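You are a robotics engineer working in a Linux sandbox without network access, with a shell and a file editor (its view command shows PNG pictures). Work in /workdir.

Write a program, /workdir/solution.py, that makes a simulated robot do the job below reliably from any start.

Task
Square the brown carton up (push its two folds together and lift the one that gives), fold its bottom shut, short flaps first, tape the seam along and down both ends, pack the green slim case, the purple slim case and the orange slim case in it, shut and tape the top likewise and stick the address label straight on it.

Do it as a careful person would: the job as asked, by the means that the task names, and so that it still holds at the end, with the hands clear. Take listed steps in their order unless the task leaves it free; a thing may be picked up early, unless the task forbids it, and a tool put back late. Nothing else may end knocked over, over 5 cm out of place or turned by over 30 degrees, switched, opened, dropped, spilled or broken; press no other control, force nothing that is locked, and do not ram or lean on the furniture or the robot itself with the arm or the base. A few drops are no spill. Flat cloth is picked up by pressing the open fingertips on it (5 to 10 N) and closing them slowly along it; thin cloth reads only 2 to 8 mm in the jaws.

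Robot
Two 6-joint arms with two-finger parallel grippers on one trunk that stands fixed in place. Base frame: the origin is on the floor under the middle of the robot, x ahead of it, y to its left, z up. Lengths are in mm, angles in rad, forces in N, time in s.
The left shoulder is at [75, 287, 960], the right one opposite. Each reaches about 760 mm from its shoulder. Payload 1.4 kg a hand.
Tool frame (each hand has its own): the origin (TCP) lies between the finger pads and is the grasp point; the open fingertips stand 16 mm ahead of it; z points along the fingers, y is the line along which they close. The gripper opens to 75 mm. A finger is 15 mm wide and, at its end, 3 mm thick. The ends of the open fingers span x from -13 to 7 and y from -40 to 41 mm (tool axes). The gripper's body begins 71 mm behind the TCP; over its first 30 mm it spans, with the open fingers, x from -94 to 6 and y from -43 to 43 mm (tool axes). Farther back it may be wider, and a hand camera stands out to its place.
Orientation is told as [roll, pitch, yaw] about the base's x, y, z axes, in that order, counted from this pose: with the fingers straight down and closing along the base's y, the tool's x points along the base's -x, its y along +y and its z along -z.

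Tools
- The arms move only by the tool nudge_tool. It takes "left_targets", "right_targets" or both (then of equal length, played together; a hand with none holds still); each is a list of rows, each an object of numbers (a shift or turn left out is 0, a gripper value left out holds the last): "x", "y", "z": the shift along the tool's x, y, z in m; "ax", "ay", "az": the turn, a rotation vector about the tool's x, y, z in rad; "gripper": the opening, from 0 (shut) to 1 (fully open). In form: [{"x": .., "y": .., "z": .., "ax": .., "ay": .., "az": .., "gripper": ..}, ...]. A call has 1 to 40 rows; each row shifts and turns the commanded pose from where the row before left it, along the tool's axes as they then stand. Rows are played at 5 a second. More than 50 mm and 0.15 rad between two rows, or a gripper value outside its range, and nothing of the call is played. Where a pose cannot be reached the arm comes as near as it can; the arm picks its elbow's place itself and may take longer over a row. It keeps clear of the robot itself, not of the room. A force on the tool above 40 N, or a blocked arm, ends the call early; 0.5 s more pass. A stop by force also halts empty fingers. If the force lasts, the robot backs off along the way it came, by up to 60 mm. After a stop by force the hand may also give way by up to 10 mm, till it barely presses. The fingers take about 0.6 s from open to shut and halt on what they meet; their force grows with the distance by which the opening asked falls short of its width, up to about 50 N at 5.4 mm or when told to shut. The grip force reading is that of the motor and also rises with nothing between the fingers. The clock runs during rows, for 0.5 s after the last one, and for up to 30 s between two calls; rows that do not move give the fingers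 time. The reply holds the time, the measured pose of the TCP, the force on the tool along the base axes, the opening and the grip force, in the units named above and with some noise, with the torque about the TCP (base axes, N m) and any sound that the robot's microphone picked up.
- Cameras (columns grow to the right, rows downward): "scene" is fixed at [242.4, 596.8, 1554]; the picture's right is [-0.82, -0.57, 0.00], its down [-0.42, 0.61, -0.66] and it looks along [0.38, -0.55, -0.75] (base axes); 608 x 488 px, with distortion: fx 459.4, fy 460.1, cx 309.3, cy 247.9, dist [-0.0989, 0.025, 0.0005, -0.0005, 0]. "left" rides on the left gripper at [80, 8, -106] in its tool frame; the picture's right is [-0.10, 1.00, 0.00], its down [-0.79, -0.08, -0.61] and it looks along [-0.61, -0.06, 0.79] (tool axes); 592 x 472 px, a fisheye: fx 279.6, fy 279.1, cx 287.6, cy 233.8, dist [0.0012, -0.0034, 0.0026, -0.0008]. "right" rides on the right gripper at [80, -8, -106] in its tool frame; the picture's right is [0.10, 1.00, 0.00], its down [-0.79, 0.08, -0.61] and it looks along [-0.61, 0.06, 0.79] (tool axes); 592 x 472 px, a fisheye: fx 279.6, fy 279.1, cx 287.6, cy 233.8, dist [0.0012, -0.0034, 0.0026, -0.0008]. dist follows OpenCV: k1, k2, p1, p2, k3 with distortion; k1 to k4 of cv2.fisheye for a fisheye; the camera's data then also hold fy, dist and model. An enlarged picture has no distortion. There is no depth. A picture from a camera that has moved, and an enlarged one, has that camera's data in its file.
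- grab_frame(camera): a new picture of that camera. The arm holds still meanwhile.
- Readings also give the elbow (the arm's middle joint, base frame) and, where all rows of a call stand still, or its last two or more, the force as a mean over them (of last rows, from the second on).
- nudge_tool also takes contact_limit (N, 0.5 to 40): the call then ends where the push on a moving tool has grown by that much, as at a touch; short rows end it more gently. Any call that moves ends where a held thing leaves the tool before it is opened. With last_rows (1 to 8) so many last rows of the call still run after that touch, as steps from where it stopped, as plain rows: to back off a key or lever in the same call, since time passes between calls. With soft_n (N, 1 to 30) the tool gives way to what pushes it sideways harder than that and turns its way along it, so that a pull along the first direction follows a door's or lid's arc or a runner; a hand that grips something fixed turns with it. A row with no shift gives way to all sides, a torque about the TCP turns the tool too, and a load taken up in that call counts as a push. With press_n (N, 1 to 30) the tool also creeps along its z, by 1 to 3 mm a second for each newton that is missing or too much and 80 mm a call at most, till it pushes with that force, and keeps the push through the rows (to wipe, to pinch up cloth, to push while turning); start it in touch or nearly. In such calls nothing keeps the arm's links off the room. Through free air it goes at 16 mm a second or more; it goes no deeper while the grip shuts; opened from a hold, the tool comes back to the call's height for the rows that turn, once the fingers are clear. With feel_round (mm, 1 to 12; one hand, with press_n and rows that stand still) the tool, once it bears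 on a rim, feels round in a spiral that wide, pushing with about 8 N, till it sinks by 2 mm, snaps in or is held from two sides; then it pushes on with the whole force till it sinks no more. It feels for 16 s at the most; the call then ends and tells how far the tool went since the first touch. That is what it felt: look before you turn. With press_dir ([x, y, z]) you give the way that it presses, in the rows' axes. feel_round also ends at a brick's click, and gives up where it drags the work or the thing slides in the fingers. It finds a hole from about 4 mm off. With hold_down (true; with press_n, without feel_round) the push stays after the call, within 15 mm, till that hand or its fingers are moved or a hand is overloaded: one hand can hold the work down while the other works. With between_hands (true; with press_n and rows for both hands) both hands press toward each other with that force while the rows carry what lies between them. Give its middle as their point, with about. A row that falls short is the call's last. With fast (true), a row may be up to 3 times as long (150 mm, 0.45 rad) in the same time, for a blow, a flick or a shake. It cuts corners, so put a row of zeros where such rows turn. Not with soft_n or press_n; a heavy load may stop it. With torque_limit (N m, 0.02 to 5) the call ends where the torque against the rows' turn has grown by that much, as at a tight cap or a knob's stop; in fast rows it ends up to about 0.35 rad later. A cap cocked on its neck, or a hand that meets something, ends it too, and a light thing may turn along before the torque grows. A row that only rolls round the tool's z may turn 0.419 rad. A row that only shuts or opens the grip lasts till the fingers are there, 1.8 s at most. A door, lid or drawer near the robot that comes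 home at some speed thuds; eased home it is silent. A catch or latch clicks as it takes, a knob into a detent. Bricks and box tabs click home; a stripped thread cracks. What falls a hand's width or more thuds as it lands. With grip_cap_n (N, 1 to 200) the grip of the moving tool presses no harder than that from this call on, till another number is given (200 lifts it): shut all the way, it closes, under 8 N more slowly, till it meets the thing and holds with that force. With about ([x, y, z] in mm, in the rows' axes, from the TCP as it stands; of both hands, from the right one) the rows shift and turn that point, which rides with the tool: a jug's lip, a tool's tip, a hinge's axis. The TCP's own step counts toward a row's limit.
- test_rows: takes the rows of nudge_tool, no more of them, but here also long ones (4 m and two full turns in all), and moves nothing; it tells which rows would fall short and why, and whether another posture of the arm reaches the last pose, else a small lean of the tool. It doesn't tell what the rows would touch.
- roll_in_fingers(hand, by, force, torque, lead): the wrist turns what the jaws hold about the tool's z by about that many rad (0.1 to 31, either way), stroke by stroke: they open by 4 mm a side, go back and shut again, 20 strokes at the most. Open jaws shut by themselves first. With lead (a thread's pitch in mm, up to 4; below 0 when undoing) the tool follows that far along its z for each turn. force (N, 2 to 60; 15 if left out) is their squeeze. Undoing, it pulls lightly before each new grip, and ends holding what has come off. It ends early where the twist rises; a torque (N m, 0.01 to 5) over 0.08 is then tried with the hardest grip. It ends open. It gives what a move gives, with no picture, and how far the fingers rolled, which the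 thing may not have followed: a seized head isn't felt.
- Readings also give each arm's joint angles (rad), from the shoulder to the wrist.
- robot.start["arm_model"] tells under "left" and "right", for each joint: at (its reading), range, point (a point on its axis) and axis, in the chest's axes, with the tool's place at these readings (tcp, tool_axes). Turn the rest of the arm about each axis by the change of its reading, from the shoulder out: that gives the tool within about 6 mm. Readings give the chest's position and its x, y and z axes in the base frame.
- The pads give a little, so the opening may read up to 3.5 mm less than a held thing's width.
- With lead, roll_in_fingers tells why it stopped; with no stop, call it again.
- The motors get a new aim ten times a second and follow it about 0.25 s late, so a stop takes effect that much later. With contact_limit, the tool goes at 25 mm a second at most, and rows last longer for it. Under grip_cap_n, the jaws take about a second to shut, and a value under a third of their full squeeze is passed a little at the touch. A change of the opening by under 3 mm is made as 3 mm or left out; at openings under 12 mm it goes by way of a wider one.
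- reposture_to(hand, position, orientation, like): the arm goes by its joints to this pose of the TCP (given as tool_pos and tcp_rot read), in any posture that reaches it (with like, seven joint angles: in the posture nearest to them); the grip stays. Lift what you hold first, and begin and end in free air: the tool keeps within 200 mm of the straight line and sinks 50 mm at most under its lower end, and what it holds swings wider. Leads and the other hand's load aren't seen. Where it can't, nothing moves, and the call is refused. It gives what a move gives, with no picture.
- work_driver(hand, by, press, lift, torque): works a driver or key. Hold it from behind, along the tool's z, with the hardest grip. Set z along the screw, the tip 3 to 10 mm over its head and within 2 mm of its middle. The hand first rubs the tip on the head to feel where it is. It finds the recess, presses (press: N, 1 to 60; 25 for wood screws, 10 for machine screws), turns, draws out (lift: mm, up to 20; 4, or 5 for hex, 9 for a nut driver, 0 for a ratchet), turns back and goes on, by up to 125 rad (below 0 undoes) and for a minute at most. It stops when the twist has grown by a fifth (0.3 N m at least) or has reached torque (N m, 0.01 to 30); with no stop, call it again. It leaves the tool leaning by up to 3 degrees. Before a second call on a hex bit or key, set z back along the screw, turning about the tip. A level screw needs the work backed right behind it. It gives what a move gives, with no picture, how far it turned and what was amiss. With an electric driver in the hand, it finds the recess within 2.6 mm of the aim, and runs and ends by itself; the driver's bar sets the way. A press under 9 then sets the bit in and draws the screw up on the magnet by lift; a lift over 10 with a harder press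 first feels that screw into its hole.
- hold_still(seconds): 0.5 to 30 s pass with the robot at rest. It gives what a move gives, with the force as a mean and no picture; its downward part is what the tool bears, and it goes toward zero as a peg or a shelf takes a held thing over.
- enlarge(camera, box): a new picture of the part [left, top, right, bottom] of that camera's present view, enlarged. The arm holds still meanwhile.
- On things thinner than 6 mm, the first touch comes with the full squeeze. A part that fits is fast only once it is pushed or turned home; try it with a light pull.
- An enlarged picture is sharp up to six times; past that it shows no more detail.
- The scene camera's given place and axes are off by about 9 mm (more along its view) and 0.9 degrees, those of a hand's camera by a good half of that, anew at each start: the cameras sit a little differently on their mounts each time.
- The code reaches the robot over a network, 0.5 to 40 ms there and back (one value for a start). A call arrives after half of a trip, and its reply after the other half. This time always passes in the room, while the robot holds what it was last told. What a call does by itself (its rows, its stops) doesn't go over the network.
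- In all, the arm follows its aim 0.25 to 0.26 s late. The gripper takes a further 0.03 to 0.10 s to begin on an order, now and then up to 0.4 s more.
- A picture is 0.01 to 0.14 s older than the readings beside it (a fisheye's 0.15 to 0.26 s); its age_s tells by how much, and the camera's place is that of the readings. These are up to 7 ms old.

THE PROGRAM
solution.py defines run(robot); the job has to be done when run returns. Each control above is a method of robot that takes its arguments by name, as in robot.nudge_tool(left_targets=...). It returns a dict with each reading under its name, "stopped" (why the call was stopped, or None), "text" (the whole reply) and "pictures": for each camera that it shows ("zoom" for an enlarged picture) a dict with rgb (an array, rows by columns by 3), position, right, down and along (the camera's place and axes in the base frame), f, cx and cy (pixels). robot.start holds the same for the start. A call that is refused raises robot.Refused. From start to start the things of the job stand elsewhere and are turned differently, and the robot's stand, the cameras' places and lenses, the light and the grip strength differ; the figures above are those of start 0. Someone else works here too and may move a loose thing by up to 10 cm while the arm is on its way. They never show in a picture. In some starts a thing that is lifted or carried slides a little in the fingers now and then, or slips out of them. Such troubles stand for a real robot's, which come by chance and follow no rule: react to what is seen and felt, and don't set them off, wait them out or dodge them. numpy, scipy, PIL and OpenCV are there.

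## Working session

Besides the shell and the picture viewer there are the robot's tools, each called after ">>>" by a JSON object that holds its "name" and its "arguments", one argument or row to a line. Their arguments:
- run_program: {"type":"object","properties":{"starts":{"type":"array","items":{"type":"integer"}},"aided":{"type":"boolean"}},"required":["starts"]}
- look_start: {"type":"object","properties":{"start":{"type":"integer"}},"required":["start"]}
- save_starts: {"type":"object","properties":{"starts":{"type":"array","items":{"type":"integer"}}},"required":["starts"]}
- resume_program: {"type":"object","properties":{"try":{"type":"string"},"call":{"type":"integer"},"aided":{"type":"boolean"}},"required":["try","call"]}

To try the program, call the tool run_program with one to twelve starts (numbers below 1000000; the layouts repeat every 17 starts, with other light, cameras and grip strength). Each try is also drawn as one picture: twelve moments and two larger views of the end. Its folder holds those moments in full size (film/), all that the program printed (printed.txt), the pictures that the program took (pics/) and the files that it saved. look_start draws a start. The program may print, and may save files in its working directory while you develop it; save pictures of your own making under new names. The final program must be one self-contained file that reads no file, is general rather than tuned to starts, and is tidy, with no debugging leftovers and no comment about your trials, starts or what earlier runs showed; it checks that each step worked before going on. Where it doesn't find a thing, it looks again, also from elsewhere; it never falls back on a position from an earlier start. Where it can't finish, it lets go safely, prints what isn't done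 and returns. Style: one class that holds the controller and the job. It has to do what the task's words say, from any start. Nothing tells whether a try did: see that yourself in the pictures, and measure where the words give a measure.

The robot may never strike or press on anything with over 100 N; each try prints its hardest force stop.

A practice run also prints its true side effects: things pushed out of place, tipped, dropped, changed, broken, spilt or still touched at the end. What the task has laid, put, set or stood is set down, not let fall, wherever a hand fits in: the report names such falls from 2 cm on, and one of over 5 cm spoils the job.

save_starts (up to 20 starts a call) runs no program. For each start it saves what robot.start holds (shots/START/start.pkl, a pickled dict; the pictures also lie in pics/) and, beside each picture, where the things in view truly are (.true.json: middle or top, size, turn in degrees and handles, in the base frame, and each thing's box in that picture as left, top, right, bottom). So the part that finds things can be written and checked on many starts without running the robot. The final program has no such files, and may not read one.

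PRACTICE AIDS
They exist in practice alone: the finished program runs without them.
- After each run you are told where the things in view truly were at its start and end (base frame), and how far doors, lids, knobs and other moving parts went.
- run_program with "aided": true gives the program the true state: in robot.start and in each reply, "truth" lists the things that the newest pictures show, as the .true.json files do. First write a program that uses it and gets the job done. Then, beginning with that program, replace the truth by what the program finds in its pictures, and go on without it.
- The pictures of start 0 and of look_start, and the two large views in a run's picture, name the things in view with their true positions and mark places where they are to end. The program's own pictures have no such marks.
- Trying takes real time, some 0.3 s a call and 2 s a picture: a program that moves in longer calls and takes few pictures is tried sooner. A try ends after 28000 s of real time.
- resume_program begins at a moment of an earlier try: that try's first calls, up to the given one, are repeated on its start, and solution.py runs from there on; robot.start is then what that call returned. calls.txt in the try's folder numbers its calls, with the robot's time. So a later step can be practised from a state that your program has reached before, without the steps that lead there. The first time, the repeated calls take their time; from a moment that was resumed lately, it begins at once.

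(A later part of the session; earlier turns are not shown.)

```bash
cd /workdir; ls; wc src/*.py
```

```text
core.py
dev
log.txt
pics
runs
shots
solution.py
src
start0
  140   787  4947 src/0_geometry.py
  142  1121  7776 src/1_vision.py
  236  1840 12127 src/2_shapes.py
  302  1806 15765 src/4_motion.py
   68   473  3662 src/5_find.py
  226  1650 13523 src/6_open.py
   95   717  5498 src/7_close.py
  216  1191 10600 src/8_tape.py
  172  1080  9662 src/90_pack.py
   93   552  4834 src/91_label.py
   62   250  2637 src/92_job.py
 1752 11467 91031 total
```

```bash
cd /workdir; ls runs | tail -12; ls dev; cat dev/L dev/T dev/F; cat dev/h.py
```

```text
098_start2
098_start5
098_start7
099_start0
100_start0
100_start1
100_start10
100_start13
100_start2
100_start3
100_start5
100_start7
F
L
T
__pycache__
a.png
ba.py
base.py
build.py
cal2.py
clear.py
dd.py
dry.py
e.py
fake.py
fitcal.py
fitk.py
gap.py
h.py
job.py
kin.py
kin0.py
l.sh
last.sh
lay.py
m0.png
m1.png
m2.png
mo.py
mont.py
ov.py
pv.py
py
rect.py
s1.py
s2.py
s3.py
s4.py
s4a.py
s5.py
t1.py
t2.py
t3.py
t4.py
t5.py
tab.py
#!/bin/bash
# logs of the newest N runs (all starts of those runs)
cd /workdir/runs; n=$(ls | cut -c1-3 | sort -u | tail -n ${1:-1}); for k in $n; do for d in ${k}_*; do echo "--- $d"; sed 's/  */ /g' $d/log.txt | cut -c1-${2:-260}; done; done
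#!/bin/bash
# trace of run $1 from call $2 (to $3)
awk -v a=$2 -v b=${3:-99999} '/^#/{n=substr($1,2)+0} n>=a&&n<=b' /workdir/runs/$1*/trace.txt | grep -v "settle:" | sed -E 's/ t[0-9]+ ([a-z_]+):[0-9]+[^ ]* / \1 /; s/_shape//' | cut -c1-150
#!/bin/bash
# montage of film frames: F run i j k...
r=$(ls -d /workdir/runs/$1* | head -1); shift; fs=(); a=($r/film/*.png); for i in "$@"; do fs+=("${a[$i]}"); done
python3 /workdir/dev/mont.py /workdir/dev/a.png ${C:-3} ${W:-500} "${fs[@]}"
"""dev harness: logging, pictures, truth, checkpoints"""
import sys,os,pickle,copy,inspect,time,traceback
sys.path[:0]=['/workdir','/workdir/dev']
_src=''.join(open(f).read() for f in sorted(__import__('glob').glob('/workdir/src/[0-9]*.py')))
open('core_used.py','w').write(_src); sys.path.insert(0,os.getcwd()); sys.dont_write_bytecode=True
from core_used import *
np.set_printoptions(precision=1,suppress=True,linewidth=200)
def I(v): return str(np.round(np.asarray(v,float)).astype(int).tolist()).replace(' ','')
SKIP=('robot','lf','tf')
class Dev(CartonJob):
    def __init__(s,robot,resume=None):
        s.n=0; s.lf=open('log.txt','w'); s.tf=open('trace.txt','w'); s.truth={}; s.fresh={}
        CartonJob.__init__(s,robot); s.note(robot.start)
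        if resume:
            t,c=resume; d=pickle.load(open(f'/workdir/runs/{t}/ck{c}.pk','rb')); s.__dict__.update(d); s.reading.update({k:v for k,v in robot.start.items() if k!='pictures'})
            for f in d.get('extra',{}): pass
    def note(s,r):
        if r.get('truth') is not None:
            s.fresh={t['name']:t for t in r['truth']}; s.truth.update(s.fresh)
    def log(s,*a): print(*a,file=s.lf,flush=True); print('==',*a,file=s.tf,flush=True)
    def ck(s,tag=''):
        pickle.dump({k:v for k,v in s.__dict__.items() if k not in SKIP},open(f'ck{s.n}.pk','wb')); s.log('CK',s.n,tag,'t%.0f'%s.reading['clock'])
    def call(s,control,**k):
        r=CartonJob.call(s,control,**k); s.n+=1; s.note(r)
        for l in r['text'].split('\n'):
            if not l.startswith(('clock','stops so','left_','right_','chest','left joints','right joints')) and l.strip() and control!='grab_frame': (s.log if not l.startswith('heard') else lambda *a:print(*a,file=s.tf))('  #%d>>'%s.n,l[:170])
        return r
    def where(s):
        return '<'.join(f'{f.function}:{f.lineno}' for f in inspect.stack(0)[2:6] if f.function not in('go','together','move','grip','run','<module>','look','where'))[:60]
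    def move(s,left=None,right=None,**k):
        try: CartonJob.move(s,left,right,**k)
        finally:
            for h,w in zip(HANDS,(left,right)):
                if w:
                    a=s.aim[h]; R=forward(h,s.joints(h))[1]
                    print(f"#{s.n} t{s.reading['clock']:.0f} {s.where()} {h[0]} p{I(s.point(h))} e{I(s.point(h)-a.p)} r{I(np.degrees(rotvec(R@a.R.T)))} F{I(s.push(h))} g{s.opening(h):.0f} m{s.slack(h,a):.2f}",file=s.tf,flush=True)
    def look(s,camera,name=None):
        shot=CartonJob.look(s,camera); nm=f'p{s.n:03d}_{name or camera}'
        if not getattr(s,'nopics',0):
            cv2.imwrite(nm+'.png',shot['rgb'][:,:,::-1]); pickle.dump(dict(shot,truth=s.fresh,where=s.where()),open(nm+'.pkl','wb'))
        return shot
    def T(s,name=''): return s.truth[('brown carton '+name).strip()]
    def flaps(s,end='bottom'): return ' '.join('%s%.0f'%(n[0],s.truth.get(f'brown carton {n} {end} flap',{'now':-99})['now']) for n in('left','right','front','back'))+' sq%.0f'%s.T('left wall')['now']
    def spot(s,name,shots,near=None):
        p=CartonJob.spot(s,name,shots,near); tn={'flat carton':'brown carton','tape gun':'red tape gun'}.get(name,name.replace(' case',' slim case')); t=s.truth.get(tn); o=''
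        if t and p is not None:
            c=vec(*t['centre']); yaw=t['yaw']
            if name=='flat carton': c=c+turn(UP,yaw)@vec(85,0,0)
            if name=='tape gun': c=c+turn(UP,yaw)@vec(-91,-16,0)
            if name in('flat carton','address label'): yaw+=90
            o='d'+I([*(p[:2]-c[:2]),(p[3]-yaw+90)%180-90])
        print('spot',name,None if p is None else I(p),o,'q%.2f'%QL[-1],file=s.tf if p is not None else s.lf,flush=True); return p
    def match(s,shape,g,*a,**k):
        p=CartonJob.match(s,shape,g,*a,**k); print('follow#%d'%s.n,shape.__name__,None if p is None else I(p),'q',np.round(QL[-len(g):],2).tolist(),'l',np.round(LL[-len(g):],2).tolist(),s.tru(),file=s.tf if p is not None or 'lies_open' in s.where() else s.lf,flush=True); return p
    def tru(s):
        try:
            f,k,l,r=(vec(*s.T(n)['centre']) for n in('','back wall','left wall','right wall')); c=(f+k+l+r)/4; v=f-k; v*=np.sign(v[1])
            return 'TRUE '+I([*c,heading(v)-90])+' B '+s.flaps()+' T '+s.flaps('top')[:-5]
        except KeyError: return 'TRUE ?'
import core_used as _C
QL=[0];LL=[0]; _fit,_lo=_C.fit,_C.leftover
def _f(*a,**k):
    r=_fit(*a,**k); QL.append(float(r[1])); return r
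def _l(*a,**k):
    r=_lo(*a,**k); LL.append(float(r)); return r
_C.fit,_C.leftover=_f,_l
def steps(s,*names):
    for n in names:
        getattr(s,n)(); s.ck(n+' '+s.tru())
def go(robot,fn,resume=None,cls=Dev):
    s=cls(robot,resume)
    try: fn(s)
    except Exception as e: s.log('EXC',repr(e),[f'{f.name}:{f.lineno}' for f in traceback.extract_tb(e.__traceback__)[1:]]); print('EXC',repr(e)[:150])
def auto(robot,plan,redo=0,cls=Dev):
    """plan: list of step names or callables; a resumed run goes on after the step of its checkpoint"""
    import glob
    res=None
    if robot.start['clock']>1:
        c=[]
        for f in sorted(glob.glob('/workdir/runs/*/ck*.pk'))[::-1][:400]:
            try: d=pickle.load(open(f,'rb')); r=d['reading']
            except Exception: continue
            c.append((abs(r['clock']-robot.start['clock'])/10+sum(length(vec(*r[h+'_tool_pos'])-robot.start[h+'_tool_pos']) for h in HANDS),len(c),f,d['n']))
        e,_,f,n=min(c); res=f.split('/')[-2],n
    def main(s):
        if res: s.log('resumed',res,'%.2f'%e)
        k=plan.count(0)
        for i,st in list(enumerate(plan))[k:]:
            s.nopics=st=='calibrate'
            if isinstance(st,str): n,*a=st.split(':'); getattr(s,n)(*a)
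            else: st(s)
            s.stage=i+1; s.ck((st if isinstance(st,str) else st.__name__)+' '+s.tru())
    go(robot,main,res,cls)
def _fo(s,hand,flap,a,b,_f=CartonJob.fold_on):
    try: _f(s,hand,flap,a,b)
    finally:
        if s.truth: s.note(s.call('grab_frame',camera='scene')); print('   ',flap,b,'tw',s.twists[flap],s.tru(),file=s.tf)
Dev.fold_on=_fo
def _ro(s,aim,n,f,_f=CartonJob.roll):
    k=len(s.sounds); r=_f(s,aim,n,f); c,u,v=s.box(); B=np.c_[u,v,UP]
    snd=[x[7:] for x in s.sounds[k:]]
    print('    roll',I((s.point('left')-c-52.5*UP)@B),I(s.push('left')@B),I((s.point('right')-c-52.5*UP)@B),snd,troller(s) if s.truth and DEEP[0] and (n[2]<.5 or s.on_carton('left')[0]>80) else '',file=s.tf); return r
DEEP=[0]
def troller(s):
    s.note(s.call('grab_frame',camera='scene')); t=s.fresh.get('red tape gun')
    if not t or 'centre' not in t: return '?'
    try:
        z=forward('left',s.joints('left'))[1][:,2]; a=unit(vec(*t['centre'])-t['handles'][0]); b=unit(cross(z,a)); x=a*cos(9.7)+b*sin(9.7); y=cross(z,x); p=vec(*t['centre'])+141.5*x+50.5*y
        f,k,l,r=(vec(*s.T(n)['centre']) for n in('','back wall','left wall','right wall')); c=(f+k+l+r)/4; v=unit(f-k); v*=np.sign(v[1]); u=unit(l-r); u*=np.sign(u[0]); w=cross(u,v)
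        return 'T'+I((p-c-52.5*w)@np.c_[u,v,w])+' tilt%.0f'%np.degrees(u[2])
    except Exception as e: return repr(e)
Dev.roll=_ro
def inhand(s):
    if not s.truth: return
    s.looks(('scene','left')); t=s.fresh.get('red tape gun')
    if t:
        p,R=forward('left',s.joints('left')); s.log('gun centre',I((vec(*t['centre'])-p)@R),'(45,-16,0) handle',[I((vec(*h)-p)@R) for h in t.get('handles',[])],'(-46,0,0) w',s.opening('left'))
def unfold(s,shot,name):
    m,u,v=s.box(); top=m+52.5*UP; o=[]
    for c,a,hl in((top-113.5*u-50*UP,UP,50),(top,u,114),(top+113.5*u-50*UP,-UP,50)):
        g=plane(c,a,v,hl,88,1); o.append(np.dstack([sample(shot,shot['rgb'][:,:,k].astype(np.float32),g) for k in(2,1,0)]))
    cv2.imwrite(name+'.png',np.hstack(o).astype(np.uint8))
def chk(s):
    s.find_carton((90,90,90,90)); m,u,v=s.box(); top=m+52.5*UP
    unfold(s,s.look('scene'),'u0')
    a=Aim(top+135*u+100*v+20*UP,leaned(u+.5*v,10*v)); s.go('left',shifted(a,60*UP),by_joints=True); s.go('left',a,rest=2); unfold(s,s.look('left'),'u1'); s.retreat('left'); s.park('left')
    a=Aim(top-125*u-100*v+20*UP,leaned(-u-.5*v,-10*v)); s.go('right',shifted(a,60*UP),by_joints=True); s.go('right',a,rest=2); unfold(s,s.look('right'),'u2'); s.retreat('right'); s.park('right')

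def _cg(s,_f=CartonJob.check_gun):
    try: _f(s)
    finally: print('    gun',np.round(s.roller_at-ROLLER,1),'q%.2f'%QL[-1],file=s.tf)
Dev.check_gun=_cg

def _w(name,ck=True):
    f=getattr(Dev,name)
    def g(s,*a,**k):
        s.nopics=name=='calibrate'
        try: r=f(s,*a,**k)
        except RuntimeError as e:
            if not getattr(e,'seen',0): e.seen=1; s.log('ERR #%d'%s.n,e,[f'{x.name}:{x.lineno}' for x in traceback.extract_tb(e.__traceback__)[1:] if x.name not in('g','require')],s.tru())
            raise
        if ck: s.ck(name+('' if r is None else '='+str(r))+' '+s.tru())
        else: print('--',name,r,file=s.tf)
        return r
    setattr(Dev,name,g)
for _n in 'calibrate set_up seal set_upright pack label let_go'.split(): _w(_n)
for _n in 'take_stock drag_flat square stand_up carry shove draw_case slide_gun fold_short_flaps hold_seam tape_near_end tape_seam tape_far_end lay_gun_down check_tape turn_over look_inside take_case put_case take_label lay_label label_is_on tape_is_up'.split(): _w(_n,False)
def full(robot,first=0,pre=None,last=99):
    """the whole job, or from step `first` of a resumed run"""
    def job(s):
        if pre: pre(s)
        st=s.steps(); s.steps=lambda:dict(list(st.items())[first:last]); 
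        try: s.run()
        finally: del s.steps
    auto(robot,[job] if not first else [0,job])
SKIP=SKIP+('steps',)
```

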